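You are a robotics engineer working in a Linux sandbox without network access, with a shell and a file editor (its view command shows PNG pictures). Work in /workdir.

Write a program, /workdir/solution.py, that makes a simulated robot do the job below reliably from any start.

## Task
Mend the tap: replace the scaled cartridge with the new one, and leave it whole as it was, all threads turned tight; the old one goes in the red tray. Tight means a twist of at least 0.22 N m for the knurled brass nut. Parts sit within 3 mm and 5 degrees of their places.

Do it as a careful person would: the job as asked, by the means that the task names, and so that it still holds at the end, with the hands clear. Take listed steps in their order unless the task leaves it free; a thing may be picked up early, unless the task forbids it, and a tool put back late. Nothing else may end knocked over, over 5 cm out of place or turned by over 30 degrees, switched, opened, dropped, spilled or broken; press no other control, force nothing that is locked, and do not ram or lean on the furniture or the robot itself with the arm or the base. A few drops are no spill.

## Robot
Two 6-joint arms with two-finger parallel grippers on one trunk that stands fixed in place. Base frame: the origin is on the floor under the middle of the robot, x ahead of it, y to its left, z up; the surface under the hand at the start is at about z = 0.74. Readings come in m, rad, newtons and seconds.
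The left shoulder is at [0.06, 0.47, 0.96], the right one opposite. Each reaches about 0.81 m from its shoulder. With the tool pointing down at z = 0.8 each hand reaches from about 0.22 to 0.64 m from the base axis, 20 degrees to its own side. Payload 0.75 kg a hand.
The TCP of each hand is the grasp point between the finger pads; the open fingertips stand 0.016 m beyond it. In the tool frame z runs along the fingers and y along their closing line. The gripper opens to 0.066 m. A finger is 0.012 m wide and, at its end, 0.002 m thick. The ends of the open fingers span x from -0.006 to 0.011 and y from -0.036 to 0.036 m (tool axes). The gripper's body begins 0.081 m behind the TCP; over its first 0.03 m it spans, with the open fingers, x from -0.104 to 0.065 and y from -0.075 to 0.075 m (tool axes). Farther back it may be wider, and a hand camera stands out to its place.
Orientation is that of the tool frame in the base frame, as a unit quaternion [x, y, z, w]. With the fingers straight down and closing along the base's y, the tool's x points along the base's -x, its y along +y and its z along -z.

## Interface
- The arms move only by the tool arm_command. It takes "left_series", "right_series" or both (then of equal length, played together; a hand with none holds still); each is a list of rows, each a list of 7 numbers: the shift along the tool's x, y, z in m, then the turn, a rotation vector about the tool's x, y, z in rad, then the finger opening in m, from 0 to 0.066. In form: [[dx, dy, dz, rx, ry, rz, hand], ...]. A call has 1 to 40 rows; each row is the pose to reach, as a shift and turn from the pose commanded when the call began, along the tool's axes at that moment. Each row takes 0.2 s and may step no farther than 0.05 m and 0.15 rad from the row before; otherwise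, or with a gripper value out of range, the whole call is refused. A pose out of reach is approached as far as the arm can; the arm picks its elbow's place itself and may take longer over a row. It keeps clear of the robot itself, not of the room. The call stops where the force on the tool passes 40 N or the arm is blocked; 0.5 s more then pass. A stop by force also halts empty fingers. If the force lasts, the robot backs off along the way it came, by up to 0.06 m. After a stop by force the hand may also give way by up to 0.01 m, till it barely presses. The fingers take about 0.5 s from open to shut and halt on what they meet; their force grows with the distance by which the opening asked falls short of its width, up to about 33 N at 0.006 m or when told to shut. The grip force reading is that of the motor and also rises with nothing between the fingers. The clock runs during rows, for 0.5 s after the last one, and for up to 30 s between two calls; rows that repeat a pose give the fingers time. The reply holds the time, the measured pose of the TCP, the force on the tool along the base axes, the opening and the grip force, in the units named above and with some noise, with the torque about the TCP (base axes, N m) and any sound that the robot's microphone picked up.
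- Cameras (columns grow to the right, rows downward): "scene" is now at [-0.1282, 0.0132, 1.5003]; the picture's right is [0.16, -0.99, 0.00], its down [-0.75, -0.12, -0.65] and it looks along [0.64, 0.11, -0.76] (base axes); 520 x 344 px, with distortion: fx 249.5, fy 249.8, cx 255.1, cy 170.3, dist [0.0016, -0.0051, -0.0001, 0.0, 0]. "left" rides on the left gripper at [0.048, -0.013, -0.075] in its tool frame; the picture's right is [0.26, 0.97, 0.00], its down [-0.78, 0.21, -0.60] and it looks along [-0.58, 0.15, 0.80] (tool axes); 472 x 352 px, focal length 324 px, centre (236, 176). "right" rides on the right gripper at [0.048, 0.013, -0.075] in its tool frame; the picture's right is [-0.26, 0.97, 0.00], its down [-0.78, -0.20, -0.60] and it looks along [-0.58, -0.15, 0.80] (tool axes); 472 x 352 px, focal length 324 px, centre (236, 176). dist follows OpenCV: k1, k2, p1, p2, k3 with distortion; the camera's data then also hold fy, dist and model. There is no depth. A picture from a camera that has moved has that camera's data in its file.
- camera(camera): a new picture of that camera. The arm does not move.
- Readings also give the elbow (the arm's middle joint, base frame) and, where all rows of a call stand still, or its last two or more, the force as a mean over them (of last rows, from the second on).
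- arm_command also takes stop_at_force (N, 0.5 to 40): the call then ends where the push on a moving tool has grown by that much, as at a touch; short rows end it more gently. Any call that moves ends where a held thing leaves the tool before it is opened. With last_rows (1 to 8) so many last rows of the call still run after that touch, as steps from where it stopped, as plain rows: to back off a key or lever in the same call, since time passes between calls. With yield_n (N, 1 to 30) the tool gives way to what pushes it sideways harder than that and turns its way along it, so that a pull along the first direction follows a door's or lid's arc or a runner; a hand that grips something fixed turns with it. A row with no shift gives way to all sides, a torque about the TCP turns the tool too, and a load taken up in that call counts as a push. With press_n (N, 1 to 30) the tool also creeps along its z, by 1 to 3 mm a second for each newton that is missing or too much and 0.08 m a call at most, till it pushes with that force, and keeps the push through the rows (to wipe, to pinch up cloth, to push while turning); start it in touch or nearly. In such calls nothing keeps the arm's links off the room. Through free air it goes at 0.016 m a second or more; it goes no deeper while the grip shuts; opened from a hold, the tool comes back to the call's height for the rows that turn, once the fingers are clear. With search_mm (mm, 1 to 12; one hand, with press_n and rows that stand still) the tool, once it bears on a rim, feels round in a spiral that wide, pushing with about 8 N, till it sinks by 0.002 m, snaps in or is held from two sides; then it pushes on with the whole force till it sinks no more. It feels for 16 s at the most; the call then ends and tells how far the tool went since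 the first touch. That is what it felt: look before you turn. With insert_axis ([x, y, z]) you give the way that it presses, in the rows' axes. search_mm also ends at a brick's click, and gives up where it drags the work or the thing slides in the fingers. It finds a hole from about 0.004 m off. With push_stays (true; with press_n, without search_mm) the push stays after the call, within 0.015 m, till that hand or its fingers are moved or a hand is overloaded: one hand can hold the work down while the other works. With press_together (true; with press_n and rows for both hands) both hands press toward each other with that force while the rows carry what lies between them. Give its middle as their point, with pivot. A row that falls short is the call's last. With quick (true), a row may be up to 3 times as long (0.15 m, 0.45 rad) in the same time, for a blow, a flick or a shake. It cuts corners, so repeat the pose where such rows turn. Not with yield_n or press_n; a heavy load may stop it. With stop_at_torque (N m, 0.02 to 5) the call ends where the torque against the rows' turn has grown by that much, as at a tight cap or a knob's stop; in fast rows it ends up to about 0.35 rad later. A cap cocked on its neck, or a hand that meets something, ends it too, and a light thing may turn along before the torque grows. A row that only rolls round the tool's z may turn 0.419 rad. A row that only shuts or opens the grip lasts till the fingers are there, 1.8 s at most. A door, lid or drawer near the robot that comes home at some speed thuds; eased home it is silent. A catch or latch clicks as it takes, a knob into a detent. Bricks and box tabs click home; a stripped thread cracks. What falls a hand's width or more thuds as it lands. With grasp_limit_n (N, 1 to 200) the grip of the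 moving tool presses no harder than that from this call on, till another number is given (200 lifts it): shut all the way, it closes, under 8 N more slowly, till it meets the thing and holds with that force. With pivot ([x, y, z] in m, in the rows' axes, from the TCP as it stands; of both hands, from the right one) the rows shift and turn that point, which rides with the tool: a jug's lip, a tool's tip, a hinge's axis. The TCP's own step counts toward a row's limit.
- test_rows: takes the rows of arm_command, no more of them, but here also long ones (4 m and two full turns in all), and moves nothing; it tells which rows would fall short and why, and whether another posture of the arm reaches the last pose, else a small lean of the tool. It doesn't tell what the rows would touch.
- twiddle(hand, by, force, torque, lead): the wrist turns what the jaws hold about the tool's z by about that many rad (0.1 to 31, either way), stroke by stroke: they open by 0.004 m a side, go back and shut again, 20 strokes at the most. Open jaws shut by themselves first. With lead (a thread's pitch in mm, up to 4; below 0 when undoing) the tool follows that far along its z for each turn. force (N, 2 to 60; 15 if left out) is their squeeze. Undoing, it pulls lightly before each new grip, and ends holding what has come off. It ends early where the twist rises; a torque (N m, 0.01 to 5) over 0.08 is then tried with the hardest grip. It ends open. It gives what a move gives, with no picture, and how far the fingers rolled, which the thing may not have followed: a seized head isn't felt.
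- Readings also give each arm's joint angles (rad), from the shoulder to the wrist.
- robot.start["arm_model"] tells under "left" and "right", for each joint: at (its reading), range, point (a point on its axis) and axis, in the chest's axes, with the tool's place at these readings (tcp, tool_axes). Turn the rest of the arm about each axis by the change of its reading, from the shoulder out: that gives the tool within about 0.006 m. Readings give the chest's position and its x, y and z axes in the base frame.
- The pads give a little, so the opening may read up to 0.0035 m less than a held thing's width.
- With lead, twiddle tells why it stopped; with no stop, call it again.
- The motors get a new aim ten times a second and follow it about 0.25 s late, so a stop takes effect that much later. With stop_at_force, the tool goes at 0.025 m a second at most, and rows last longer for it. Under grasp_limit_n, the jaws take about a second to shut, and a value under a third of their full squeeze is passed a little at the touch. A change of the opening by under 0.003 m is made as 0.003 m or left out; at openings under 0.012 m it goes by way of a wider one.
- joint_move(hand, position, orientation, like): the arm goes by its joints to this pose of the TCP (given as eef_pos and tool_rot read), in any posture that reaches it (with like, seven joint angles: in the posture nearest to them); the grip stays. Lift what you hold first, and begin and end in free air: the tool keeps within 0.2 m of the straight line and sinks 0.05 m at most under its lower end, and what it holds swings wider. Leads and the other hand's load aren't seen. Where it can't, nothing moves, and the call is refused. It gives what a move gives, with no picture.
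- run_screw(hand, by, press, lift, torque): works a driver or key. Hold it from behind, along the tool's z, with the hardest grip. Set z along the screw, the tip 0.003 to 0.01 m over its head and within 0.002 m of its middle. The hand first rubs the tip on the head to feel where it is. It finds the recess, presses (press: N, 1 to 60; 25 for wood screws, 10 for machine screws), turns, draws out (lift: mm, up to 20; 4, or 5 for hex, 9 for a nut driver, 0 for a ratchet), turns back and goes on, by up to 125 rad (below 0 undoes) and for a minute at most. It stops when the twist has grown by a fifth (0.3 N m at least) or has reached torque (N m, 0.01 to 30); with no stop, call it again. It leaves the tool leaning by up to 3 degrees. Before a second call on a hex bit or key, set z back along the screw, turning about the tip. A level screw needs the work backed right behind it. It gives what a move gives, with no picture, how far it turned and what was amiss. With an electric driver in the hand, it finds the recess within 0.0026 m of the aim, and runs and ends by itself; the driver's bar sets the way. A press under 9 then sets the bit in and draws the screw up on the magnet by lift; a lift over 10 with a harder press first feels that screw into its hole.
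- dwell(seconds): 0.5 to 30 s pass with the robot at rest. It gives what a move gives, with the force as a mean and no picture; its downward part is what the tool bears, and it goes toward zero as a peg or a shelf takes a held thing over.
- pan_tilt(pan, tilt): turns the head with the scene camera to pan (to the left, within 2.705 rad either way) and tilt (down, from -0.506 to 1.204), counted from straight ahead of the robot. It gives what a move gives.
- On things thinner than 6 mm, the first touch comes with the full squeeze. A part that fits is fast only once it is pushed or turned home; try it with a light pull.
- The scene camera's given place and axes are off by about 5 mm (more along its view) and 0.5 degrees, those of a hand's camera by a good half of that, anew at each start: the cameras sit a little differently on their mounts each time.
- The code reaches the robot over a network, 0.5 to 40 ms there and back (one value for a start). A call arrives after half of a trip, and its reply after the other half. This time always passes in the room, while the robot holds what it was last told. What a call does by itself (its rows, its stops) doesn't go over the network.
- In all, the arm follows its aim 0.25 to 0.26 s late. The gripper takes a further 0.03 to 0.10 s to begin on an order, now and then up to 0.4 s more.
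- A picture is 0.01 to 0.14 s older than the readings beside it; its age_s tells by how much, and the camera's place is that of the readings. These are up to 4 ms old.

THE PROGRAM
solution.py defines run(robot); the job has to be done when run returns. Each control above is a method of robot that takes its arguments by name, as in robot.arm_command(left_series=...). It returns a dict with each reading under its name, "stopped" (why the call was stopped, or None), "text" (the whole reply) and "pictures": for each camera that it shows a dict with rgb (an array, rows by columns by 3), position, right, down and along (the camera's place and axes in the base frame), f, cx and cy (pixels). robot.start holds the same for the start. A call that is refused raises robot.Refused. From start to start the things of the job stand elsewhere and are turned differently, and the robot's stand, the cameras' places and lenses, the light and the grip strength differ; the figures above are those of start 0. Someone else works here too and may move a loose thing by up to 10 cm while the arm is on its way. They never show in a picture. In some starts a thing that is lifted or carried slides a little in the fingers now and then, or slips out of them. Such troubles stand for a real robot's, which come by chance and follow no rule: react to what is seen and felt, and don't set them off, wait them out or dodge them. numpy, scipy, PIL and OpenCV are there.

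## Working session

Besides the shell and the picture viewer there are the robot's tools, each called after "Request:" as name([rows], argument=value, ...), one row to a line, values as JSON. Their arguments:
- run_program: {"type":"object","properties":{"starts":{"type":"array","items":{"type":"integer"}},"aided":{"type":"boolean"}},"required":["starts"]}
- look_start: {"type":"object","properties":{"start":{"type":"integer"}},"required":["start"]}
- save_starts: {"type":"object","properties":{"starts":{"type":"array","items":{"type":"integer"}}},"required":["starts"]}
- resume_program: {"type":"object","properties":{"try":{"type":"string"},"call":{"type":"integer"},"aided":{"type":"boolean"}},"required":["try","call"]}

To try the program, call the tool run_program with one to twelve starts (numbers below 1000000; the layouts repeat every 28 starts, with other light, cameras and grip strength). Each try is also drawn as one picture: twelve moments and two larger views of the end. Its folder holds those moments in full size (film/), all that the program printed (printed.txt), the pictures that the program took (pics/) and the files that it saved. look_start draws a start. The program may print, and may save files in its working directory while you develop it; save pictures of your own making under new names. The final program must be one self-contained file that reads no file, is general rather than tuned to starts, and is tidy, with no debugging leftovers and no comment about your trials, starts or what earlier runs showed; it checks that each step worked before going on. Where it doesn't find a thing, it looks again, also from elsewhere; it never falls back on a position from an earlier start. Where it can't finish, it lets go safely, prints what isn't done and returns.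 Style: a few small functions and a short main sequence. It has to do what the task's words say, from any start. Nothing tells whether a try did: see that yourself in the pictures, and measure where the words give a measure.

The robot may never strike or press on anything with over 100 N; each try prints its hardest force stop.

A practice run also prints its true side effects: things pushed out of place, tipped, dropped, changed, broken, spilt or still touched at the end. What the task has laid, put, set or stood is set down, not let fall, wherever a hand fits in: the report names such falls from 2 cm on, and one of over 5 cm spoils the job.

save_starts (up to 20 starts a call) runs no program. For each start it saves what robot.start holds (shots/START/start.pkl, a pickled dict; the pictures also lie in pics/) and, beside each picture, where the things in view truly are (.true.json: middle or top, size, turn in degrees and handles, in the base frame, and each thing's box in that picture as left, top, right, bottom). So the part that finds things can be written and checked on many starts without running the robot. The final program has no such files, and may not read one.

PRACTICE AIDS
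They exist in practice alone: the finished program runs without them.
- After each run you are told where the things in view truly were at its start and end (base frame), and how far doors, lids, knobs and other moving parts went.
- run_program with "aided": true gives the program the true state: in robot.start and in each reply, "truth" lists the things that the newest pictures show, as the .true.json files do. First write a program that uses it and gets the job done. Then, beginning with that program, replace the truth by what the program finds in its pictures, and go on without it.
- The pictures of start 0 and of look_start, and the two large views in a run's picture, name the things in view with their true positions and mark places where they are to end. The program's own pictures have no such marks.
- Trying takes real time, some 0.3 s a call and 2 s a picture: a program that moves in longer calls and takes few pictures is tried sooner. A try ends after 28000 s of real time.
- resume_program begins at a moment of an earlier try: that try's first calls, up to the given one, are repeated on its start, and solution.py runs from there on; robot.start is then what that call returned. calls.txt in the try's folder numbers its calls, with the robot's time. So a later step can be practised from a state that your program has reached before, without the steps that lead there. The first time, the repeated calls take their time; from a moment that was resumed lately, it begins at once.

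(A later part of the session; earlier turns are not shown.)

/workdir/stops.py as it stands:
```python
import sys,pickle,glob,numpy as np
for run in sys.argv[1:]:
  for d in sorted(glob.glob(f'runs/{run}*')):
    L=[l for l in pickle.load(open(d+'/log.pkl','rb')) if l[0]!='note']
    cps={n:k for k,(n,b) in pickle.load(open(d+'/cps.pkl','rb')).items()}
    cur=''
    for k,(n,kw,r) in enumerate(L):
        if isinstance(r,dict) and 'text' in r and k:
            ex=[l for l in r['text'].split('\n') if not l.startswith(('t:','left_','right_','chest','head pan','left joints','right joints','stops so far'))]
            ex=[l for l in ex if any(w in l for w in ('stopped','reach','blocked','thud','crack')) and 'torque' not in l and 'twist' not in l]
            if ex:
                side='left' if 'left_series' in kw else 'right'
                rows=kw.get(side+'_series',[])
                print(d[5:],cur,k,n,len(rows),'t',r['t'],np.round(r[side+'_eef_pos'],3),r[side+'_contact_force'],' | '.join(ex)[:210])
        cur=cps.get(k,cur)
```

View /workdir/m.png

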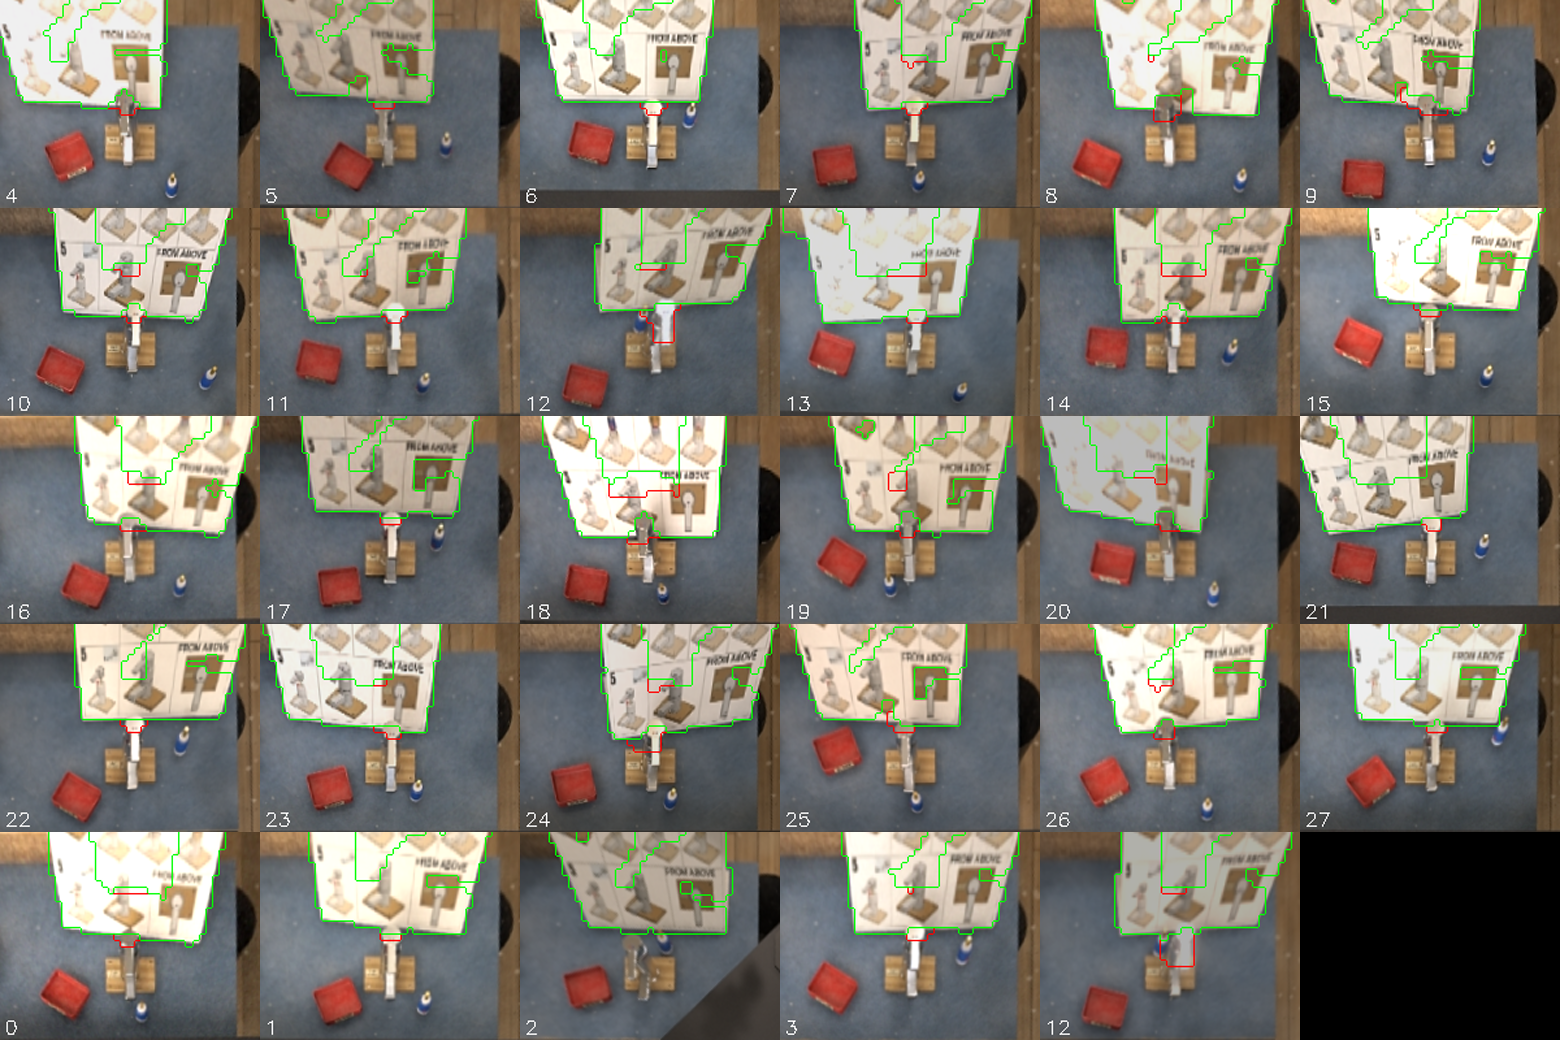

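```bash
cd /workdir && export OMP_NUM_THREADS=1 && grep -n "STEP\|LOST\|stopp\|STOP" runs/045_start3028/log.txt | cut -c1-200 | head -60; python3 stops.py 045 | cut -c1-220 | head -40
```

```text
3:STEP take_off lever
25:STEP take_off shroud
46:STEP unscrew nut
117:STEP discard old cartridge
130:  slide 21 lift t295.8 p[ -5.4   0.2 129.4] tilt[10.3  0.5] yaw-0.8 F[-17.4  16.7  -5.7] M[-0.28 -0.39  0.  ] w8.0 ff30.9 err[-2.5  0.9  5.2] [ 0.2  0.9 -0.1] stopped in row 5 (left hand): the for
131:  slide 26 lift t297.1 p[ -3.7  -0.7 135.8] tilt[9.8 0.8] yaw-1.2 F[-17.4  17.8  -6.9] M[-0.29 -0.3  -0.01] w8.0 ff30.7 err[-0.8  0.1 11.6] [ 0.6  1.4 -0.5] stopped in row 4 (left hand): the force
132:  slide 33 lift t298.4 p[ -3.2  -0.4 139.7] tilt[9.9 0.8] yaw-1.0 F[-18.   17.6  -7.7] M[-0.31 -0.38 -0.05] w8.0 ff30.9 err[-0.3  0.3 15.5] [ 0.5  1.3 -0.2] stopped in row 4 (left hand): the force
133:  slide 37 lift t299.6 p[ -3.5   0.  142.9] tilt[9.7 0.9] yaw-1.1 F[-17.2  18.9  -7.7] M[-0.29 -0.31  0.01] w8.0 ff30.9 err[-0.6  0.8 18.7] [ 0.7  1.5 -0.4] stopped in row 4 (left hand): the force
147:STEP put_on new cartridge
151:LOST t354.3 p[-148.1 -120.6  113.9] tilt[ 2.8 -8.3] yaw-72.0 F[ 3.2 -4.4  3.9] M[ 0.32  0.1  -0.02] w27.0 ff0.1
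153:STEP put_on new cartridge
177:STEP put_on new cartridge
205:STEP put_on nut
231:STEP tighten nut
253:stroke t630.8 p[-0.1  0.  92.8] tilt[ 2.3 -2.3] yaw-73.8 F[ 15.2 -13.3   5.1] M[ 0.19  0.5  -0.34] w45.7 ff28.8 err[-0.4  1.  -8.1] [ -7.7   7.  177.5] stopped in row 16 (left hand): the torque gr
261:STEP snap_on shroud
304:STEP snap_on lever
323:STEP snap_on lever
342:STEP snap_on lever
380:STEP check_tray old cartridge
045_start3028 s3 209 arm_command 13 t 295.8 [0.506 0.084 0.871] [-17.5, 16.6, -5.7] stopped in row 5 (left hand): the force on the tool passed its limit at 40 N (the readings are from after the stop); the commanded pose 
045_start3028 s3 210 arm_command 13 t 297.1 [0.508 0.083 0.878] [-17.5, 17.7, -6.9] stopped in row 4 (left hand): the force on the tool passed its limit at 40 N (the readings are from after the stop); the commanded pose 
045_start3028 s3 211 arm_command 13 t 298.4 [0.508 0.083 0.881] [-18.1, 17.5, -7.7] stopped in row 4 (left hand): the force on the tool passed its limit at 40 N (the readings are from after the stop); the commanded pose 
045_start3028 s3 212 arm_command 13 t 299.6 [0.508 0.083 0.885] [-17.3, 18.8, -7.7] stopped in row 4 (left hand): the force on the tool passed its limit at 40 N (the readings are from after the stop); the commanded pose 
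045_start3033 s6 371 arm_command 40 t 543.7 [0.457 0.024 0.846] [-2.5, 3.0, 4.2] stopped in row 18 (left hand): the force on the tool passed its limit at 40 N (the readings are from after the stop); the commanded pose is
045_start3038 s3 213 arm_command 13 t 301.8 [ 0.461 -0.072  0.871] [-13.0, -12.3, -5.3] stopped in row 8 (right hand): the force on the tool passed its limit at 40 N (the readings are from after the stop); the commanded 
045_start3038 s3 214 arm_command 13 t 303.1 [ 0.467 -0.069  0.88 ] [-13.7, -13.7, -5.3] stopped in row 4 (right hand): the force on the tool passed its limit at 40 N (the readings are from after the stop); the commanded 
045_start3038 s3 215 arm_command 14 t 304.7 [ 0.466 -0.07   0.881] [-17.3, -17.7, -7.9] stopped in row 6 (right hand): the force on the tool passed its limit at 40 N (the readings are from after the stop); the commanded 
045_start3039 s4 256 arm_command 11 t 401.0 [ 0.32  -0.135  0.906] [-6.1, 15.1, -2.7] heard: thud | stopped in row 11 (left hand): the held thing left the tool; the commanded pose is now the measured one
```

```bash
cd /workdir && export OMP_NUM_THREADS=1 && sed -n '117,137p;147,204p;304,380p' runs/045_start3028/log.txt | cut -c1-165; cat src/b_arm.py
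```

```text
STEP discard old cartridge
   SEEN see old cartridge 0.69 p[ 0.2 -0.5 59.3] yaw2.4 tilt[-0.6  0.4] moved[ 0.2 -0.5 -0.7] TRUTHERR[-0.3 -0.5 -0.7] 2 truetilt 0 call 195
  slide 14 trim[-0.3  0. ] t282.6 p[ -1.   -0.2 140.8] tilt[11.6  0.6] yaw2.3 F[ 5.2 -4.2  4.1] M[0.12 0.29 0.02] w26.7 ff0.1 err[ 0.7 -0.  13.6] [ 0.1 -0.2 -0. ]
  slide 6 trim[-0.4  0.4] t283.5 p[ -1.6  -1.  133.1] tilt[11.3  0.4] yaw2.6 F[ 1.2 -2.   3.4] M[0.17 0.01 0.03] w26.7 ff0.0 err[ 0.1 -0.8  5.9] [-0.1  0.1  0.3]
  slide 0 trim[-0.6  1.3] t284.4 p[ -1.2  -1.9 129.8] tilt[11.5  0.2] yaw2.1 F[ 19.1 -17.4   0.4] M[0.16 0.25 0.07] w26.7 ff0.2 err[ 0.4 -1.7  2.6] [-0.3 -0.1 -0.2]
   SEEN see old cartridge 0.64 p[ 0.7 -0.8 57.8] yaw-0.6 tilt[-0.6  0.1] moved[ 0.6 -0.3 -1.5] TRUTHERR[ 0.2 -0.8 -2.2] -1 truetilt 0 call 200
  slide 0 trim[-0.4  1. ] t285.6 p[ -0.3  -2.6 129.7] tilt[11.8 -0.3] yaw-0.4 F[ 12.6 -12.9  -0.4] M[0.22 0.17 0.08] w26.7 ff0.1 err[ 0.8 -2.   4. ] [-0.2 -0.4  0.2]
  slide 0 trim[-1.   1.7] t286.5 p[  0.1  -2.1 128.3] tilt[11.7 -0.4] yaw-0.9 F[ 17.1 -16.6  -0.1] M[0.21 0.11 0.01] w26.7 ff0.0 err[ 1.2 -1.5  2.6] [-0.2 -0.3 -0.4]
  slide 0 trim[-1.3  1.4] t287.4 p[ -0.5  -0.  128.6] tilt[11.3 -0.3] yaw-0.3 F[ 17.3 -16.1  -1.5] M[-0.14 -0.27 -0.06] w26.7 ff0.1 err[0.6 0.6 2.9] [-0.3  0.1  0.3]
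  slide 0 trim[-0.6  1.3] t288.3 p[ -2.4  -0.4 124.1] tilt[11.2  0.3] yaw-0.8 F[-0.2  0.6  3. ] M[-0.12 -0.19  0.01] w26.7 ff0.0 err[-1.4  0.2 -1.6] [ 0.4  0.2 -0.2]
shut t290.3 p[ -2.9  -0.7 124.2] tilt[11.2  0.3] yaw-0.7 F[ 8.8 -8.2  1.3] M[0.14 0.34 0.01] w8.0 ff30.9
  slide 9 lift t291.2 p[ -5.3  -0.1 126.1] tilt[10.4  0.6] yaw-0.5 F[-12.2  12.1 -20.4] M[-0.35 -0.38 -0.02] w8.0 ff31.5 err[-2.4  0.6  1.9] [0.2 0.8 0.2]
  slide 15 lift t294.4 p[ -4.4  -1.2 127.7] tilt[10.1  0.9] yaw-1.0 F[ 21.6 -20.4  -5.4] M[0.13 0.43 0.02] w8.0 ff30.8 err[-1.4 -0.5  3.5] [ 0.6  1.  -0.3]
  slide 21 lift t295.8 p[ -5.4   0.2 129.4] tilt[10.3  0.5] yaw-0.8 F[-17.4  16.7  -5.7] M[-0.28 -0.39  0.  ] w8.0 ff30.9 err[-2.5  0.9  5.2] [ 0.2  0.9 -0.1] stoppe
  slide 26 lift t297.1 p[ -3.7  -0.7 135.8] tilt[9.8 0.8] yaw-1.2 F[-17.4  17.8  -6.9] M[-0.29 -0.3  -0.01] w8.0 ff30.7 err[-0.8  0.1 11.6] [ 0.6  1.4 -0.5] stopped 
  slide 33 lift t298.4 p[ -3.2  -0.4 139.7] tilt[9.9 0.8] yaw-1.0 F[-18.   17.6  -7.7] M[-0.31 -0.38 -0.05] w8.0 ff30.9 err[-0.3  0.3 15.5] [ 0.5  1.3 -0.2] stopped 
  slide 37 lift t299.6 p[ -3.5   0.  142.9] tilt[9.7 0.9] yaw-1.1 F[-17.2  18.9  -7.7] M[-0.29 -0.31  0.01] w8.0 ff30.9 err[-0.6  0.8 18.7] [ 0.7  1.5 -0.4] stopped 
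  slide 40 lift t302.8 p[  0.6  -3.2 181.7] tilt[12.6 -1.1] yaw-0.8 F[ 20.8 -18.5   2.7] M[ 0.14  0.28 -0.03] w8.0 ff30.8 err[ 3.6 -2.5 57.6] [-1.4 -1.4 -0.1]
   SEEN hand [0.48, 0.53, 0.52] old cartridge 0.53 p[-55.1 172.1 125.2] yaw-29.8 tilt[ 2.6 -0.4] moved[ 1.4 -0.7 -3.6] TRUTHERR[ 2.6 -1.2 -4.8] -2 truetilt 1 call 22
  slide 13 trim[-1.1  1. ] t314.7 p[-60.5 175.1  86.6] tilt[11.7 -5.8] yaw-26.9 F[ 2.7 -1.1  3.8] M[0.08 0.3  0.03] w8.0 ff31.2 err[ 2.3 -1.9 12.7] [-0.1  0.   0. ]
  slide 10 trim[-1.6  1.1] t315.6 p[-61.8 176.8  85.2] tilt[12.  -5.7] yaw-27.1 F[11.  -6.3 -3.8] M[0.06 0.31 0.01] w8.0 ff30.8 err[ 1.  -0.3 11.3] [ 0.  -0.3 -0.1]
STEP put_on new cartridge
   SEEN scan 0 new cartridge 0.68 p[-145.7 -126.     0.9] yaw72.2 tilt[-0.2  0.6] moved[ 8.3 -2.3  0.9] TRUTHERR[-0.2 -0.4  0.9] -34 truetilt 0 call 243
   SEEN scan True new cartridge 0.77 p[-146.7 -125.5    1.8] yaw108.1 tilt[-0.  -0.9] moved[ 7.3 -1.9  1.8] TRUTHERR[-1.2  0.   1.8] 2 truetilt 0 call 245
   SEEN see new cartridge 0.09 p[-156.  -127.3    2. ] yaw113.8 tilt[ 5.5 -7. ] moved[-9.4 -1.7  0.2] TRUTHERR[-0.7 57.3  2. ] 10 truetilt 0 call 248
LOST t354.3 p[-148.1 -120.6  113.9] tilt[ 2.8 -8.3] yaw-72.0 F[ 3.2 -4.4  3.9] M[ 0.32  0.1  -0.02] w27.0 ff0.1
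CP lost248 248
STEP put_on new cartridge
calib right 3 78.33333333333333 0.10730029825610796 [ 0.02 -0.75  0.4   1.21  1.99  1.69] [-0.0002  0.0014  0.0017] [0.5004 0.0821 0.7468]
   SEEN scan True new cartridge 0.78 p[-158.3 -212.1   -1.5] yaw100.5 tilt[-0.1 -0.7] moved[10.1 -9.2 -1.5] TRUTHERR[ 2.  -3.6 -1.5] -2 truetilt 0 call 262
   SEEN see new cartridge 0.84 p[-157.4 -211.8   -1.1] yaw99.7 tilt[ 0.5 -0.3] moved[1.  0.3 0.4] TRUTHERR[ 3.  -3.3 -1.1] -2 truetilt 0 call 265
  slide 14 trim[-1.3 -1.2] t394.3 p[-154.2 -209.6   78.3] tilt[-0.2  0.1] yaw99.8 F[2.3 1.8 5. ] M[-0.26  0.11  0.03] w27.0 ff0.0 err[ 2.6  2.4 12.4] [0.1 0.2 0. ]
  slide 6 trim[-2.6 -2.7] t395.2 p[-154.2 -209.2   75.4] tilt[0.3 0.4] yaw99.7 F[ 7.5  7.3 -0.5] M[-0.17  0.22  0.01] w27.0 ff0.0 err[2.6 2.9 9.5] [ 0.4 -0.3 -0.1]
  slide 0 trim[-2.4 -2.3] t396.2 p[-157.2 -212.9   63.7] tilt[-0.2 -0.4] yaw99.6 F[2.  2.3 3.9] M[-0.26  0.13  0.01] w27.0 ff0.2 err[-0.4 -0.8 -2.2] [-0.4  0.2 -0.1]
   SEEN see new cartridge 0.76 p[-156.7 -211.5   -1.6] yaw102.0 tilt[ 0.4 -0.2] moved[ 0.7  0.3 -0.5] TRUTHERR[ 3.6 -2.9 -1.6] 0 truetilt 0 call 270
  slide 0 trim[ 0.1 -0.6] t397.6 p[-156.5 -210.5   64.6] tilt[-0.2  0.1] yaw102.2 F[-1.6 -2.7 -4.6] M[-0.15  0.09 -0.02] w27.0 ff0.0 err[-0.3  1.2 -0.9] [0.1 0.2 0.2
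shut t399.6 p[-155.6 -211.1   65.3] tilt[-0.4  0.1] yaw101.9 F[-2.8 -4.9  0.6] M[-0.05  0.1  -0.06] w8.0 ff30.9
  slide 9 lift t400.5 p[-155.5 -211.9   70.2] tilt[-0.9 -0.4] yaw102.0 F[-0.9 -1.  -7.4] M[ 0.21 -0.25  0.03] w8.0 ff30.8 err[ 0.1 -0.8  4.8] [-0.5  0.5  0.1]
  slide 14 lift t401.4 p[-156.5 -213.2   74.2] tilt[-1.1 -0.7] yaw101.9 F[ 1.1  2.3 -7.2] M[ 0.19 -0.23  0.09] w8.0 ff31.4 err[-0.9 -2.1  8.9] [-0.8  0.7 -0. ]
  slide 18 lift t402.3 p[-157.1 -213.3   78.8] tilt[-1.1 -0.6] yaw101.9 F[ 4.5  4.1 -5.9] M[-0.06 -0.05  0.01] w8.0 ff31.1 err[-1.5 -2.2 13.4] [-0.7  0.7 -0.1]
   SEEN hand [0.65, 0.64, 0.64] new cartridge 0.65 p[-142.7  -71.6  123.1] yaw59.4 tilt[ 1.  -0.1] moved[-0.8  0.5 -0.4] TRUTHERR[ 0.5 -1.9 -0.9] 0 truetilt 1 call 2
  slide 13 trim[-1.   0.5] t415.8 p[-141.5  -72.6   77.2] tilt[ 0.2 -0.4] yaw58.0 F[14.3 21.2 -2.5] M[-0.21  0.19  0.  ] w8.0 ff31.2 err[ 2.1 -0.9 10. ] [-0.   0.3 -
  slide 10 trim[-2.1  0.3] t416.7 p[-141.5  -71.5   77.2] tilt[ 0.4 -0.1] yaw58.0 F[12.2 18.6 -2.4] M[-0.13  0.2  -0.01] w8.0 ff31.4 err[2.1 0.2 9.9] [ 0.2  0.1 -0.3
  slide 7 trim[-2.2  0. ] t417.6 p[-143.4  -71.1   75.7] tilt[ 0.4 -0.3] yaw58.3 F[-0.4 -1.2 -4.5] M[ 0.25 -0.07 -0.04] w8.0 ff31.2 err[0.2 0.7 8.4] [ 0.1  0.1 -0. ]
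  slide 4 trim[-2.2 -0.4] t418.5 p[-143.6  -71.    75.7] tilt[ 0.5 -0.3] yaw58.3 F[ 3.   4.8 -1.6] M[-0.17  0.19 -0.02] w8.0 ff31.2 err[-0.   0.8  8.4] [ 0.  0. -0.]
  slide 1 trim[-2.5 -1.4] t419.4 p[-143.1  -69.6   75.5] tilt[0.7 0. ] yaw58.3 F[ 5.8  9.1 -0.8] M[-0.2   0.2  -0.03] w8.0 ff30.9 err[0.5 2.1 8.3] [ 0.4 -0.2  0.1]
  slide -2 trim[-2.1 -1.5] t420.3 p[-144.2  -71.6   65.8] tilt[ 0.5 -0.5] yaw58.3 F[2.4 2.1 6.9] M[-0.16  0.26 -0.03] w8.0 ff30.7 err[-0.6  0.2 -1.5] [-0.2 -0.   0. 
  slide -5 trim[-2.  -2.1] t421.2 p[-143.8  -70.7   66. ] tilt[ 0.8 -0.4] yaw58.3 F[ 8.6 16.8 -0.1] M[-0.25  0.15 -0.02] w8.0 ff31.4 err[-0.2  1.1 -1.2] [ 0.  -0.2  
  slide -8 trim[-2.1 -2.8] t422.1 p[-143.5  -70.2   66. ] tilt[ 0.8 -0.1] yaw58.7 F[-0.3 -1.9 -1.6] M[ 0.2  -0.17 -0.01] w8.0 ff31.4 err[ 0.1  1.6 -1.2] [ 0.2 -0.3  
  slide -11 trim[-2.4 -3.6] t423.0 p[-143.   -70.2   65.5] tilt[0.6 0.1] yaw58.5 F[ 1.6  3.7 13.3] M[-0.47  0.27  0.01] w8.0 ff31.3 err[ 0.6  1.6 -1.7] [ 0.4 -0.1  0
   SEEN see new cartridge 0.85 p[-144.5  -69.2    0.2] yaw57.8 tilt[ 0.2 -0.2] moved[-1.1  1.2  1.9] TRUTHERR[ 0.8 -2.5  0.2] -1 truetilt 0 call 295
STEP put_on new cartridge
   SEEN see new cartridge 0.86 p[-145.2  -68.4   -0.1] yaw60.0 tilt[ 0.1 -0.2] moved[-0.7  0.8 -0.3] TRUTHERR[ 0.  -1.7 -0.1] 1 truetilt 0 call 299
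  slide 14 trim[-0.1  0.9] t443.8 p[-145.4  -71.5   82.6] tilt[5.7 9.5] yaw59.8 F[ 2.7 -5.1  4.5] M[0.24 0.2  0.09] w27.0 ff0.0 err[ 0.3 -1.9 14.9] [-0.3 -0.  -0.2]
  slide 6 trim[-0.2  0.9] t444.7 p[-145.4  -69.7   73.4] tilt[ 5.6 10. ] yaw60.2 F[ 1.5 -3.8  3. ] M[0.23 0.28 0.04] w27.0 ff0.0 err[0.2 0.  5.6] [0.2 0.1 0.2]
  slide 0 trim[-0.8  0.8] t445.6 p[-144.5  -69.5   69.4] tilt[6.  9.8] yaw60.0 F[  8.7 -16.1  -3.2] M[0.03 0.12 0.  ] w27.0 ff0.1 err[1.1 0.2 1.7] [-0.  -0.4  0. ]
   SEEN see new cartridge 0.85 p[-144.7  -68.7   -0.4] yaw59.8 tilt[-0.1 -0.3] moved[ 0.5 -0.3 -0.3] TRUTHERR[ 0.6 -2.  -0.4] 1 truetilt 0 call 304
shut t448.3 p[-144.4  -70.4   71.5] tilt[6.  9.7] yaw60.2 F[-9.5 16.4 -0.2] M[-0.3  -0.15 -0.07] w8.0 ff30.7
  slide 9 lift t449.2 p[-144.7  -71.3   78.5] tilt[5.7 9.7] yaw60.3 F[-1.8  4.  -7.3] M[-0.25 -0.2  -0.07] w8.0 ff30.8 err[-0.3 -0.9  7. ] [0.  0.2 0.2]
  slide 16 lift t450.1 p[-143.6  -71.5   87.8] tilt[6.2 9.3] yaw60.1 F[ 11.  -20.1  -3.6] M[-0.31 -0.07 -0.02] w8.0 ff30.9 err[ 0.8 -1.1 16.3] [-0.4 -0.2 -0. ]
   SEEN hand [0.65, 0.67, 0.67] new cartridge 0.65 p[ -0.9  -0.4 121.2] yaw1.2 tilt[-0.4  0.3] moved[ 0.2  0.7 -0.4] TRUTHERR[-0.4 -0.5 -0.8] 0 truetilt 0 call 311
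  slide 22 trim[-0.1 -0.1] t460.2 p[ -0.8   0.1 152.8] tilt[10.8 -0.6] yaw-0.5 F[-3.7  5.7  0.7] M[-0.27 -0.12 -0.07] w8.0 ff30.9 err[ 0.2  0.2 20.5] [0.  0.1 0.2]
  slide 13 trim[-0.3  0.1] t461.1 p[ -0.6  -0.4 149.5] tilt[11.3 -0.9] yaw-0.7 F[ 18.9 -17.3   1.9] M[0.22 0.33 0.02] w8.0 ff31.1 err[ 0.4 -0.3 17.3] [-0.3 -0.4  0.1
  slide 10 trim[-0.5  0.4] t462.0 p[ -0.5  -0.7 147.8] tilt[11.3 -0.9] yaw-1.0 F[-1.8  3.3  6.6] M[0.35 0.2  0.07] w8.0 ff30.8 err[ 0.5 -0.6 15.6] [-0.2 -0.3 -0.3]
  slide 7 trim[-0.9  0.9] t462.9 p[ -0.3  -1.2 145.8] tilt[11.3 -1. ] yaw-1.0 F[ 3.4 -2.9 10.1] M[0.47 0.26 0.  ] w8.0 ff30.9 err[ 0.7 -1.1 13.5] [-0.3 -0.3 -0.3]
  slide 4 trim[-1.3  1.3] t463.8 p[ -0.2  -0.8 141.9] tilt[11.2 -0.7] yaw-0.5 F[ 5.9 -4.5  9.2] M[0.18 0.3  0.  ] w8.0 ff30.6 err[ 0.7 -0.7  9.6] [-0.2 -0.2  0.2]
  slide 1 trim[-1.6  1.5] t464.7 p[ -0.4  -0.6 140.4] tilt[11.  -0.8] yaw-0.6 F[ 6.2 -6.2  9.4] M[0.25 0.09 0.07] w8.0 ff31.3 err[ 0.6 -0.5  8.1] [-0.2 -0.1  0.1]
  slide -2 trim[-1.8  1.7] t465.6 p[ -0.5  -0.5 138.1] tilt[11.  -0.9] yaw-0.6 F[ 6.7 -6.7  8.5] M[0.21 0.1  0.03] w8.0 ff30.9 err[ 0.5 -0.4  5.8] [-0.2 -0.   0. ]
  slide -5 trim[-2.1  2. ] t466.5 p[ -0.4  -0.6 134.7] tilt[11.2 -0.6] yaw-0.6 F[ 7.4 -7.   8.8] M[0.12 0.2  0.04] w8.0 ff31.6 err[ 0.6 -0.5  2.4] [-0.1 -0.2  0.1]
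  slide -8 trim[-2.3  2.2] t467.4 p[ -0.5  -0.5 132.6] tilt[11.1 -0.8] yaw-0.7 F[ 3.  -2.5  7.5] M[0.24 0.06 0.  ] w8.0 ff31.7 err[ 0.4 -0.4  0.3] [-0.2 -0.1  0. ]
  slide -11 trim[-2.5  2.4] t468.4 p[ -0.6  -0.5 131.3] tilt[11.1 -0.8] yaw-0.7 F[-1.6  0.   7.4] M[-0.05  0.01  0.04] w8.0 ff31.2 err[ 0.4 -0.4 -1. ] [-0.2 -0.1  0.
  slide -14 trim[-2.8  2.7] t469.3 p[ -0.5  -0.6 131.1] tilt[11.1 -0.8] yaw-0.8 F[ 10.5 -12.3  16.4] M[0.26 0.17 0.04] w8.0 ff31.3 err[ 0.5 -0.5 -1.2] [-0.2 -0.2 -0.
  slide -4 trim[-0.2  0.3] t470.2 p[ -0.5  -0.7 131.1] tilt[11.2 -0.8] yaw-0.7 F[-12.4  10.1   5.9] M[-0.26 -0.08 -0.07] w8.0 ff30.6 err[ 0.5 -0.6 -1.2] [-0.2 -0.2  
  slide -7 trim[-0.5  0.7] t471.1 p[ -0.5  -0.8 131.2] tilt[11.3 -0.8] yaw-0.6 F[ 4.  -4.8 10.6] M[0.23 0.4  0.01] w8.0 ff30.9 err[ 0.5 -0.8 -1.1] [-0.2 -0.3  0.1]
  slide -10 trim[-0.8  1.1] t472.0 p[ -0.4  -0.8 131.1] tilt[11.3 -0.8] yaw-0.6 F[ 5.5 -4.9 12.7] M[0.3  0.32 0.07] w7.7 ff30.7 err[ 0.6 -0.8 -1.2] [-0.2 -0.3  0.1]
  slide -13 trim[-1.2  1.5] t472.9 p[ -0.1  -1.  131.1] tilt[11.4 -0.9] yaw-0.7 F[ 7.6 -8.6 17.9] M[0.36 0.41 0.08] w8.0 ff30.6 err[ 0.8 -0.9 -1.2] [-0.3 -0.5  0. ]
  slide -16 trim[-1.6  2. ] t473.8 p[ -0.1  -1.  131. ] tilt[11.5 -1. ] yaw-0.8 F[ 7.2 -8.4 20.1] M[0.43 0.28 0.1 ] w8.0 ff30.8 err[ 0.8 -0.9 -1.3] [-0.4 -0.6 -0.1]
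   SEEN see new cartridge 0.83 p[-0.  -0.7 60.5] yaw2.0 tilt[-0.1  0. ] moved[-0.  -0.7  0.5] TRUTHERR[-0.5 -0.7 -0.5] 1 truetilt 0 call 332
CP s5 333
STEP snap_on lever
   SEEN see lever 0.73 p[ 24.3 324.9  -1.4] yaw-12.6 tilt[ 0.1 -0.1] moved[ 0.3 -0.  -1. ] TRUTHERR[ 3.1 -1.1 -0.9] -1 truetilt 0 call 482
  slide 14 trim[-0.7 -0.4] t716.7 p[ 24.6 325.8  32.8] tilt[11.4 -2.5] yaw-12.6 F[-6.6  1.5  3.4] M[-0.02  0.31  0.  ] w66.0 ff0.1 err[ 1.4  0.7 14.3] [-0.  -0.3 -0.
  slide 6 trim[-1.  -0.4] t717.6 p[ 23.9 325.2  24.1] tilt[11.2 -2.5] yaw-12.5 F[-0.9 -0.4  3. ] M[-0.07  0.06  0.03] w66.0 ff0.0 err[0.7 0.1 5.6] [-0.  -0.   0.1]
  slide 0 trim[-1.2 -0.3] t718.5 p[ 23.5 325.   18.4] tilt[11.  -2.5] yaw-12.7 F[ 0.2 -0.4  4.5] M[0.02 0.31 0.  ] w66.0 ff0.1 err[ 0.3 -0.1 -0.1] [ 0.   0.1 -0.1]
   SEEN see lever 0.72 p[ 24.6 324.6  -1.5] yaw-12.4 tilt[ 0.2 -0. ] moved[ 0.2 -0.3 -0.1] TRUTHERR[ 3.3 -1.3 -1. ] -0 truetilt 0 call 487
shut t720.7 p[ 24.1 325.6  19.2] tilt[10.9 -2.3] yaw-12.8 F[-2.5  0.6  0.5] M[-0.05  0.28  0.07] w47.0 ff31.2
  slide 9 lift t721.6 p[ 21.8 325.5  25.4] tilt[10.3 -2.3] yaw-12.9 F[-3.2  0.4 -7.3] M[ 0.03 -0.33 -0.02] w47.0 ff30.7 err[-2.3 -0.1  6.2] [-0.   0.7 -0.1]
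  slide 15 lift t722.5 p[ 23.4 325.2  32.4] tilt[10.4 -2.3] yaw-12.9 F[-4.2  0.3 -8.3] M[ 0.02 -0.33  0.  ] w47.0 ff31.2 err[-0.7 -0.4 13.2] [-0.   0.5 -0.1]
   SEEN hand [0.63, 0.63, 0.62] lever 0.63 p[ -0.6   0.5 170.6] yaw-0.3 tilt[-3.9  0.1] moved[ 0.5  0.3 -0.8] TRUTHERR[0.4 0.5 3.1] -0 truetilt 5 call 494
   SEEN hand [0.61, 0.61, 0.61] lever 0.61 p[-46.5 322.9 174.3] yaw-43.1 tilt[-0.3  0.5] moved[-0.2 -0.3 -0.3] TRUTHERR[ 2.3 -0.3  0.8] -1 truetilt 1 call 498
  slide 13 trim[-0.2  0.2] t741.5 p[-47.3 323.4  34.9] tilt[ 5.3 -4.9] yaw-43.7 F[4.  0.3 2.4] M[ 0.03  0.32 -0.06] w47.0 ff31.2 err[ 0.5 -0.4 12.8] [-0.  -0.2 -0. ]
  slide 10 trim[-0.3  0.3] t742.4 p[-47.6 323.6  31.8] tilt[ 5.1 -4.9] yaw-43.9 F[ 2.7 -1.6  3.4] M[ 0.04  0.29 -0.07] w47.0 ff30.5 err[ 0.1 -0.1  9.8] [-0.  -0.1 -0
  slide 7 trim[0.2 0.3] t743.3 p[-48.8 323.8  28.1] tilt[ 4.8 -4.8] yaw-43.6 F[ 1.  -0.2  2.2] M[-0.05  0.28 -0.01] w47.0 ff31.3 err[-1.  -0.   6.1] [0.  0.3 0.1]
  slide 4 trim[0.4 0.4] t744.2 p[-48.1 323.6  24.7] tilt[ 4.9 -4.8] yaw-43.5 F[ 0.5 -0.6  3.4] M[0.   0.29 0.02] w47.0 ff31.2 err[-0.3 -0.2  2.6] [0.1 0.2 0.2]
  slide 1 trim[0.5 0.3] t745.1 p[-48.  324.1  21.2] tilt[ 4.9 -4.7] yaw-43.6 F[-0.6  0.9  3.4] M[-0.01  0.31 -0.02] w47.0 ff30.6 err[-0.2  0.3 -0.8] [0.1 0.2 0.1]
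  slide -2 trim[0.6 0.1] t746.0 p[-48.  324.   20.1] tilt[ 4.9 -4.7] yaw-43.6 F[-5.1 -0.1  7.2] M[ 0.13  0.3  -0.06] w47.0 ff31.4 err[-0.3  0.2 -1.9] [0.1 0.2 0.1]
  slide -5 trim[-0.2 -0. ] t746.9 p[-46.1 324.2  20. ] tilt[ 5.5 -5.1] yaw-43.7 F[-0.5 -1.5 12.2] M[ 0.08  0.42 -0.1 ] w47.0 ff30.1 err[ 1.6  0.4 -2. ] [-0.3 -0.4 -0
   SEEN see lever 0.81 p[-47.  324.3  -0.8] yaw-42.6 tilt[0.2 0.2] moved[-0.6 -0.1  1.1] TRUTHERR[ 4.1 -0.5 -0.3] 0 truetilt 0 call 510
STEP snap_on lever
   SEEN see lever 0.77 p[-46.6 324.2  -0.8] yaw-43.1 tilt[0.2 0.2] moved[ 0.4 -0.1  0. ] TRUTHERR[ 4.5 -0.6 -0.3] -0 truetilt 0 call 514
  slide 14 trim[ 0.6 -0.1] t760.2 p[-48.7 325.2  33.6] tilt[ 8.2 -7.6] yaw-43.0 F[-8.5  0.3  3.5] M[ 0.04  0.34 -0.1 ] w66.0 ff0.0 err[-1.3  0.1 14.5] [0.1 0.2 0. ]
  slide 6 trim[ 1.1 -0.1] t761.1 p[-48.4 325.1  25.8] tilt[ 8.1 -7.7] yaw-43.0 F[-8.8  0.4  3.9] M[ 0.02  0.3  -0.08] w66.0 ff0.1 err[-1.   0.   6.7] [0.1 0.2 0. ]
  slide 0 trim[1.  0.1] t762.0 p[-47.2 324.7  19.9] tilt[ 8.1 -7.7] yaw-43.0 F[-9.   0.4  4.4] M[ 0.03  0.28 -0.11] w66.0 ff0.1 err[ 0.3 -0.4  0.8] [0.1 0.3 0. ]
< truncated lines 104-134 >
...7 135.2] tilt[11.2  0.4] yaw-0.9 F[-12.5  13.1   0.3] M[0.14 0.25 0.04] w47.0 ff30.9 err[-0.3 -0.3  1.7] [ 0.2 -0.2  0. 
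  slide -2 trim[-0.5  0.5] t827.8 p[ -1.1  -1.3 134.8] tilt[11.3  0.1] yaw-0.8 F[-10.4   8.6   8.1] M[-0.11 -0.24 -0.03] w47.0 ff31.2 err[ 0.7 -0.9  1.4] [-0.1 -0.3 
  slide -5 trim[-0.9  0.9] t828.7 p[ -1.1  -1.3 134.7] tilt[11.4  0. ] yaw-0.9 F[ 10.7 -10.4  14.5] M[0.29 0.28 0.03] w47.0 ff31.1 err[ 0.7 -0.9  1.2] [-0.2 -0.4 -0.
  slide -2 trim[0.1 0.2] t829.6 p[ -2.   -0.7 134.9] tilt[11.1  0.1] yaw-1.0 F[-14.5  13.4   1.9] M[-0.21 -0.36 -0.05] w47.0 ff30.9 err[-0.2 -0.3  1.4] [-0.  -0.1 -0
  slide -5 trim[-0.4  0.8] t830.5 p[ -1.   -1.6 134.4] tilt[11.4 -0.2] yaw-0.8 F[10.5 -9.8 14.8] M[0.25 0.32 0.01] w47.0 ff30.8 err[ 0.9 -1.2  1. ] [-0.4 -0.4  0.1]
   SEEN see lever 0.65 p[ -0.   -0.5 115.5] yaw-0.8 tilt[ 0.4 -0. ] moved[-0.  -0.5  2.5] TRUTHERR[-0.  -0.9  1. ] 0 truetilt 0 call 574
  slide 20 trim[0.2 0.1] t842.2 p[  1.9  -2.2 174.4] tilt[ 5.2 -4.6] yaw-40.7 F[ 20.5 -17.4   3.1] M[0.27 0.18 0.04] w32.0 ff0.1 err[-0.5 -0.2 22.9] [-0.1 -0.  -0.2]
  slide 13 trim[0.2 0.2] t843.1 p[  2.4  -2.3 167.4] tilt[ 5.3 -4.6] yaw-40.5 F[ 21.6 -18.4   2.5] M[ 0.14  0.27 -0.02] w32.0 ff0.1 err[ 0.  -0.2 15.9] [-0.1 -0.1  0
  slide 10 trim[0.3 0.1] t844.0 p[  2.4  -1.9 160.3] tilt[ 5.1 -4.1] yaw-40.5 F[ 2.2 -1.8  3.4] M[ 0.14  0.31 -0.02] w32.0 ff0.0 err[-0.1  0.1  8.8] [0.3 0.1 0.1]
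  slide 7 trim[0.2 0.3] t844.9 p[  2.5  -2.3 161.6] tilt[ 5.3 -4.5] yaw-40.5 F[ 18.7 -16.8   0.4] M[ 0.22  0.1  -0.01] w32.0 ff0.0 err[ 0.  -0.2 10.1] [-0.  -0.1  0.
  slide 4 trim[0.1 0.3] t845.8 p[  2.6  -2.1 158.8] tilt[ 5.4 -4.5] yaw-40.5 F[ 21.4 -19.7   2.6] M[0.27 0.16 0.05] w32.0 ff0.1 err[ 0.2 -0.   7.3] [-0.  -0.1  0.1]
  slide 1 trim[0.1 0.6] t846.7 p[  2.5  -2.7 154.1] tilt[ 5.3 -4.6] yaw-40.5 F[ 10.3 -10.5  12.1] M[0.33 0.25 0.02] w32.0 ff0.3 err[ 0.1 -0.6  2.6] [-0.2 -0.1  0.1]
  slide -2 trim[-0.  1.] t847.6 p[  2.6  -2.8 153.9] tilt[ 5.7 -4.9] yaw-40.6 F[ 14.2 -12.4  16.8] M[0.34 0.3  0.01] w32.0 ff0.8 err[ 0.2 -0.7  2.4] [-0.4 -0.5  0. ]
  slide -5 trim[0.1 1.2] t848.5 p[  2.2  -2.5 154.1] tilt[ 5.3 -4.7] yaw-40.6 F[-17.5  15.2   3.1] M[-0.12 -0.29  0.01] w32.0 ff0.1 err[-0.2 -0.4  2.6] [-0.3 -0.1 -0
  slide -8 trim[-0.1  1.5] t849.5 p[  2.8  -2.7 154. ] tilt[ 5.3 -4.7] yaw-40.6 F[-19.3  15.8   4.8] M[ 0.05  0.2  -0.02] w32.0 ff0.3 err[ 0.3 -0.6  2.6] [-0.3 -0.1 
  slide -11 trim[-0.7  2. ] t850.4 p[  3.7  -3.  153.8] tilt[ 5.6 -4.9] yaw-40.6 F[-4.3  2.2 12.4] M[-0.1   0.02  0.05] w32.0 ff0.1 err[ 1.3 -1.   2.3] [-0.4 -0.4 -0
  slide -14 trim[-1.3  2.3] t851.3 p[  3.6  -2.8 153.7] tilt[ 5.8 -5. ] yaw-40.7 F[-11.    7.9  13.8] M[-0.15 -0.1   0.03] w32.0 ff0.0 err[ 1.2 -0.7  2.2] [-0.5 -0.6
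  slide -17 trim[-1.4  2.3] t852.2 p[  2.5  -1.9 153.2] tilt[ 5.4 -4.7] yaw-40.4 F[-11.4   9.6  12.3] M[-0.2  -0.15 -0.01] w32.0 ff0.0 err[0.1 0.2 1.7] [-0.3 -0.2  0
  slide -20 trim[-1.7  2.5] t853.1 p[  3.   -2.6 152.8] tilt[ 5.6 -4.8] yaw-40.5 F[-6.4  4.  16.9] M[0.42 0.16 0.08] w32.0 ff0.1 err[ 0.6 -0.5  1.3] [-0.4 -0.4  0.1]
pressed t853.1 p[  3.   -2.6 152.8] tilt[ 5.6 -4.8] yaw-40.5 F[-6.4  4.  16.9] M[0.42 0.16 0.08] w32.0 ff0.1 err[ 0.6 -0.5  1.3] [-0.4 -0.4  0.1] heard: snap
   SEEN see lever 0.77 p[ -0.   -0.  113.7] yaw-1.6 tilt[ 0.3 -0.1] moved[ 0.   0.5 -1.8] TRUTHERR[0.  0.2 0.2] 0 truetilt 0 call 594
CP s9 595
STEP check_tray old cartridge
# ---------------------------------------------------------------- arms

JOINTS = [0, 1, 3, 4, 5, 6]
OPEN = 0.066
UPPER, CRANK, FORE, WRIST = 0.30588, 0.1974, 0.3, 0.19975    # link lengths; the upper arm's bend
REACH = 0.594                                                # shoulder to wrist, with the elbow still bent
SAFE, HOVER = 0.195, 0.16                                    # heights of the TCP: to cross the table, just over the tap


def opening(width):
    return min(OPEN, width + 0.019)


class Arm:
    """One arm. Poses are true TCP poses in the tap's frame, once calibrate() has fitted the model."""

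    def __init__(self, robot, side):
        self.robot, self.side = robot, side
        model = robot.start['arm_model'][side]
        self.sense = np.array([1, 1, 1, 1, 1, 1] if side == 'right' else [-1, 1, 1, -1, 1, -1])
        self.root = np.array(robot.start['chest position']) + model['point'][1]
        self.limits = np.transpose(np.array(model['range'])[JOINTS] + [0.02, -0.02])
        self.offsets, self.base = np.zeros(6), np.eye(4)
        self.grip, self.way, self.gain = OPEN, np.ones(6), np.ones(3)
        self.part = self.hold = self.held_width = None
        self.calibrated = self.astray = self.snapped = False
        self.read(robot.start)
        self.aim = self.q
        self.mount = self.given_mount = inv(self.forward(self.q)) @ camera_pose(robot.start['pictures'][side])

    def forward(self, q):
        """TCP pose in the base frame."""
        R = turn(q[0]) @ pitch(q[1] + q[2])
        wrist = self.root + UPPER * turn(q[0]) @ pitch(q[1] + CRANK) @ UP + FORE * R @ UP
        R = R @ turn(q[3]) @ pitch(q[4]) @ turn(q[5])
        return pose(wrist + WRIST * R @ UP, R)

    def inverse(self, T):
        """Joints for a TCP pose in the base frame; beyond reach the arm points at it."""
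        wrist = T[:3, 3] - WRIST * T[:3, 2] - self.root
        bend = np.arccos(np.clip((wrist @ wrist - UPPER ** 2 - FORE ** 2) / (2 * UPPER * FORE), -0.9, 0.985))
        upper = np.arctan2(norm(wrist[:2]), wrist[2]) - np.arctan2(FORE * np.sin(bend), UPPER + FORE * np.cos(bend))
        M = (turn(bearing(wrist)) @ pitch(upper + bend)).T @ T[:3, :3]
        return np.array([bearing(wrist), upper - CRANK, bend + CRANK,
                         bearing(M[:, 2]), np.arccos(M[2, 2]), np.arctan2(M[2, 1], -M[2, 0])])

    def jacobian(self, q):
        T = self.forward(q)
        return np.transpose([gap(T, self.forward(q + 1e-5 * e)) / 1e-5 for e in np.eye(6)])

    def fuse(self, q, T, weight=(8, 8, 8, 1, 1, 1)):
        """The joint readings, refined by a pose reading."""
        weight = np.array(weight)
        J = self.jacobian(q) * weight[:, None]
        return q + np.linalg.solve(J.T @ J + 0.5 * np.eye(6), J.T @ (weight * gap(self.forward(q), T)))

    def true_pose(self, q):
        return self.base @ self.forward(q + self.offsets)

    def joints_for(self, goal):
        return self.inverse(inv(self.base) @ goal) - self.offsets

    @property
    def pose(self):
        return self.true_pose(self.q)

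    @property
    def shoulder(self):
        return apply(self.base, self.root)

    def distance(self, position):
        return norm((position - self.shoulder)[..., :2])

    def roll_of(self, T):
        """How far the hand is turned from the plane of the arm."""
        return wrap(hand_yaw(T) - bearing(T[:3, 3] - self.shoulder))

    def attitude(self, T):
        """The hand's lean from straight down (two angles) and its roll, as seen from the plane of the arm."""
        R = turn(-bearing(T[:3, 3] - self.shoulder)) @ T[:3, :3]
        lean = np.cross(R[:, 2], UP) / np.sinc(np.arccos(min(1, -R[2, 2])) / np.pi)
        return np.r_[lean[:2], wrap(hand_yaw(rot(-lean) @ R))]

    def stretch(self, T):
        return norm(T[:3, 3] - WRIST * T[:3, 2] - self.shoulder)

    def meets_trunk(self, T):
        """Whether the hand is too near the robot's own front; it needs more room when turned, leant back or low."""
        (across, _, forward, x), _, (_, _, _, z), _ = inv(self.base) @ T
        return x < 0.26 + 0.05 * min(0, across) + 0.13 * max(0, forward) - 0.3 * (z - 0.77)

    def reaches(self, T):
        """Whether the arm can take the pose with its joints well within their ranges and its wrist bent."""
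        if not 0.2 < self.stretch(T) < REACH or self.meets_trunk(T):
            return False
        roll, (swing, bend, spin) = self.roll_of(T), self.joints_for(T)[3:]
        return abs(swing) < 1.9 and 0.35 < bend < 2.1 and max(abs(roll), abs(spin)) < 2.9 and abs(spin + roll) < 2

    def leant(self, T, pivot=None):
        """The pose, leant back about the TCP or a given point until it is near enough."""
        pivot = T[:3, 3] if pivot is None else pivot
        across = np.cross(pivot - self.shoulder, UP)
        for lean in np.arange(0, 1, 0.01):
            option = pose(pivot, rot(lean * across / norm(across))) @ shifted(T, -pivot)
            if self.stretch(option) < REACH:
                return option
        return T

    def read(self, reply):
        self.reply = reply
        value = lambda name: np.array(reply[f'{self.side}_{name}'])
        reading = pose(value('eef_pos'), Rotation.from_quat(value('tool_rot')).as_matrix())
        self.q = self.fuse(value('joint angles')[JOINTS] * self.sense, reading)
        self.width = float(value('grip_width'))
        self.force = self.base[:3, :3] @ value('contact_force')
        self.torque = self.base[:3, :3] @ value('ft_torque')
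        self.snapped |= any('heard' in line and 'snap' in line for line in reply['text'].splitlines())

    def command(self, rows, **options):
        """One call to the robot. False if it was stopped or fell short; the robot then aims at where the hand is."""
        self.read(self.robot.arm_command(**{self.side + '_series': rows}, **options))
        stopped = self.reply['stopped'] or 'out of reach' in self.reply['text']
        if stopped:
            self.aim, self.astray = self.q, True
        if self.part and self.width < self.held_width - 0.004:
            raise Lost
        return not stopped

    def lag(self, q, way):
        """By how much the aim must lead each loaded joint to turn it one way (1, -1) or neither (0)."""
        out = norm((self.forward(q)[:3, 3] - self.root)[:2]) - 0.55
        ahead = [0.0025, -0.005 - 0.025 * out, -0.004, 0.0025, 0.0045, 0.0033]
        back = [-0.0025, -0.050 - 0.084 * out, -0.014, -0.0025, -0.0035, -0.0033]
        return (np.add(ahead, back) + way * np.subtract(ahead, back)) / 2

    def send(self, aims, **options):
        """Play joint aims, one per row."""
        steps = [inv(self.forward(self.aim)) @ self.forward(aim) for aim in aims]
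        self.aim = aims[-1]
        return self.command([[*T[:3, 3].tolist(), *rotvec(T[:3, :3]).tolist(), self.grip] for T in steps], **options)

    def play(self, aims, rest=1, **options):
        """Play joint aims, with rows put in where a step would be too long."""
        rows = [self.aim]
        for aim in np.clip(aims, *self.limits):
            T = self.forward(rows[-1])
            step = gap(T, self.forward(aim))
            n = int(max(norm(step[:3]) / 0.043, norm(step[3:]) / 0.135)) + 1
            rows += [self.inverse(moved(T, step * k / n)) for k in range(1, n)] + [aim]
        rows = rows[1:] + rows[-1:] * rest
        return all(self.send(rows[k:k + 40], **options) for k in range(0, len(rows), 40))

    def follow(self, path, **options):
        """Go through true poses, one per row, with the joints' friction made up for."""
        q, aims = self.q, []
        for goal in path:
            step = self.joints_for(goal) - q
            self.way = np.where(np.abs(step) > 0.0007, np.sign(step), self.way)
            q = q + step
            aims.append(q + self.lag(q, self.way))
        return self.play(aims, **options)

    def hold_still(self, depth=0.0):
        """Stay in place with no joint straining against its friction, or bear down as if to sink by some depth."""
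        self.way = np.sign(depth) * np.array([0, 1, 1, 0, 0, 0])
        q = self.joints_for(shifted(self.pose, -depth * UP))
        self.play([q + self.lag(q, self.way)], rest=0)

    def line(self, start, goal, step):
        """Poses on the straight way, with the wrist turning within its range."""
        first, last = (np.r_[T[:3, 3], self.attitude(T)] for T in (start, goal))
        n = int(max(norm((last - first)[:3]) / step, norm((last - first)[3:]) / 0.115)) + 1
        return [pose(x[:3], turn(bearing(x[:3] - self.shoulder)) @ rot([*x[3:5], 0]) @ hand_rot(x[5]))
                for x in np.linspace(first, last, n + 1)[1:]]

    def go(self, *goals, step=0.025, **options):
        path = [self.pose]
        for goal in goals:
            path += self.line(path[-1], goal, step)
        return self.follow(path[1:], **options)

    def travel(self, goal):
        """Go up to the safe height, across, and down to the goal."""
        up, over = (self.leant(raised(T, SAFE)) for T in (self.pose, goal))
        if self.astray:
            self.go(up)
            self.sync()
        self.go(up, up, over, over, goal)

    def hover(self, T):
        self.travel(self.leant(raised(T, SAFE)))

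    def circle(self, T, radius):
        """Go round a pose and end at it; this frees a part that binds or is caught on a rim."""
        self.follow([shifted(T, turn(k * np.pi / 5) @ [radius, 0, 0]) for k in range(11)] + [T])

    def roll(self, angle, step, **options):
        """Turn the hand about its own axis, clockwise as seen from above."""
        angles = np.linspace(0, angle, int(abs(angle) / step) + 2).tolist()
        for k in range(1, len(angles), 39):
            rows = [[0, 0, 0, 0, 0, a - angles[k - 1], self.grip] for a in angles[k:k + 39]]
            self.aim = self.aim + np.r_[np.zeros(5), rows[-1][5]]
            if not self.command(rows + rows[-1:], **options):
                return False
        return True

    def set_grip(self, width):
        if width != self.grip:
            self.grip = width
            self.send([self.aim] * 3)

    def let_go(self):
        """Stop pushing, and open the fingers."""
        self.part = None
        self.hold_still()
        self.set_grip(self.grip or opening(self.width))
        if self.astray:
            self.sync()

    def jump(self, aim):
        """A free move by the joints; it also tells us exactly what the aim is."""
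        T = self.forward(aim)
        self.read(self.robot.joint_move(hand=self.side, position=T[:3, 3].tolist(),
                                        orientation=Rotation.from_matrix(T[:3, :3]).as_quat().tolist(),
                                        like=np.insert(aim * self.sense, 2, 0).tolist()))
        self.aim, self.astray = aim, False

    def sync(self):
        """Aim at where the hand is, after the robot has moved the aim by itself."""
        with contextlib.suppress(self.robot.Refused):
            self.jump(self.q + self.lag(self.q, 0))

    @property
    def rest(self):
        """A pose clear of the work and of the scene camera's view."""
        return self.base @ pose([0.26, 0.93 * self.root[1], 1.07], DOWN)

    def look(self):
        view = View(self.robot.camera(camera=self.side)['pictures'][self.side], self.gain)
        view.q = self.fuse(self.q, view.pose @ inv(self.given_mount), (30, 30, 30, 10, 10, 10))
        view.pose = self.true_pose(view.q) @ self.mount
        return view
```

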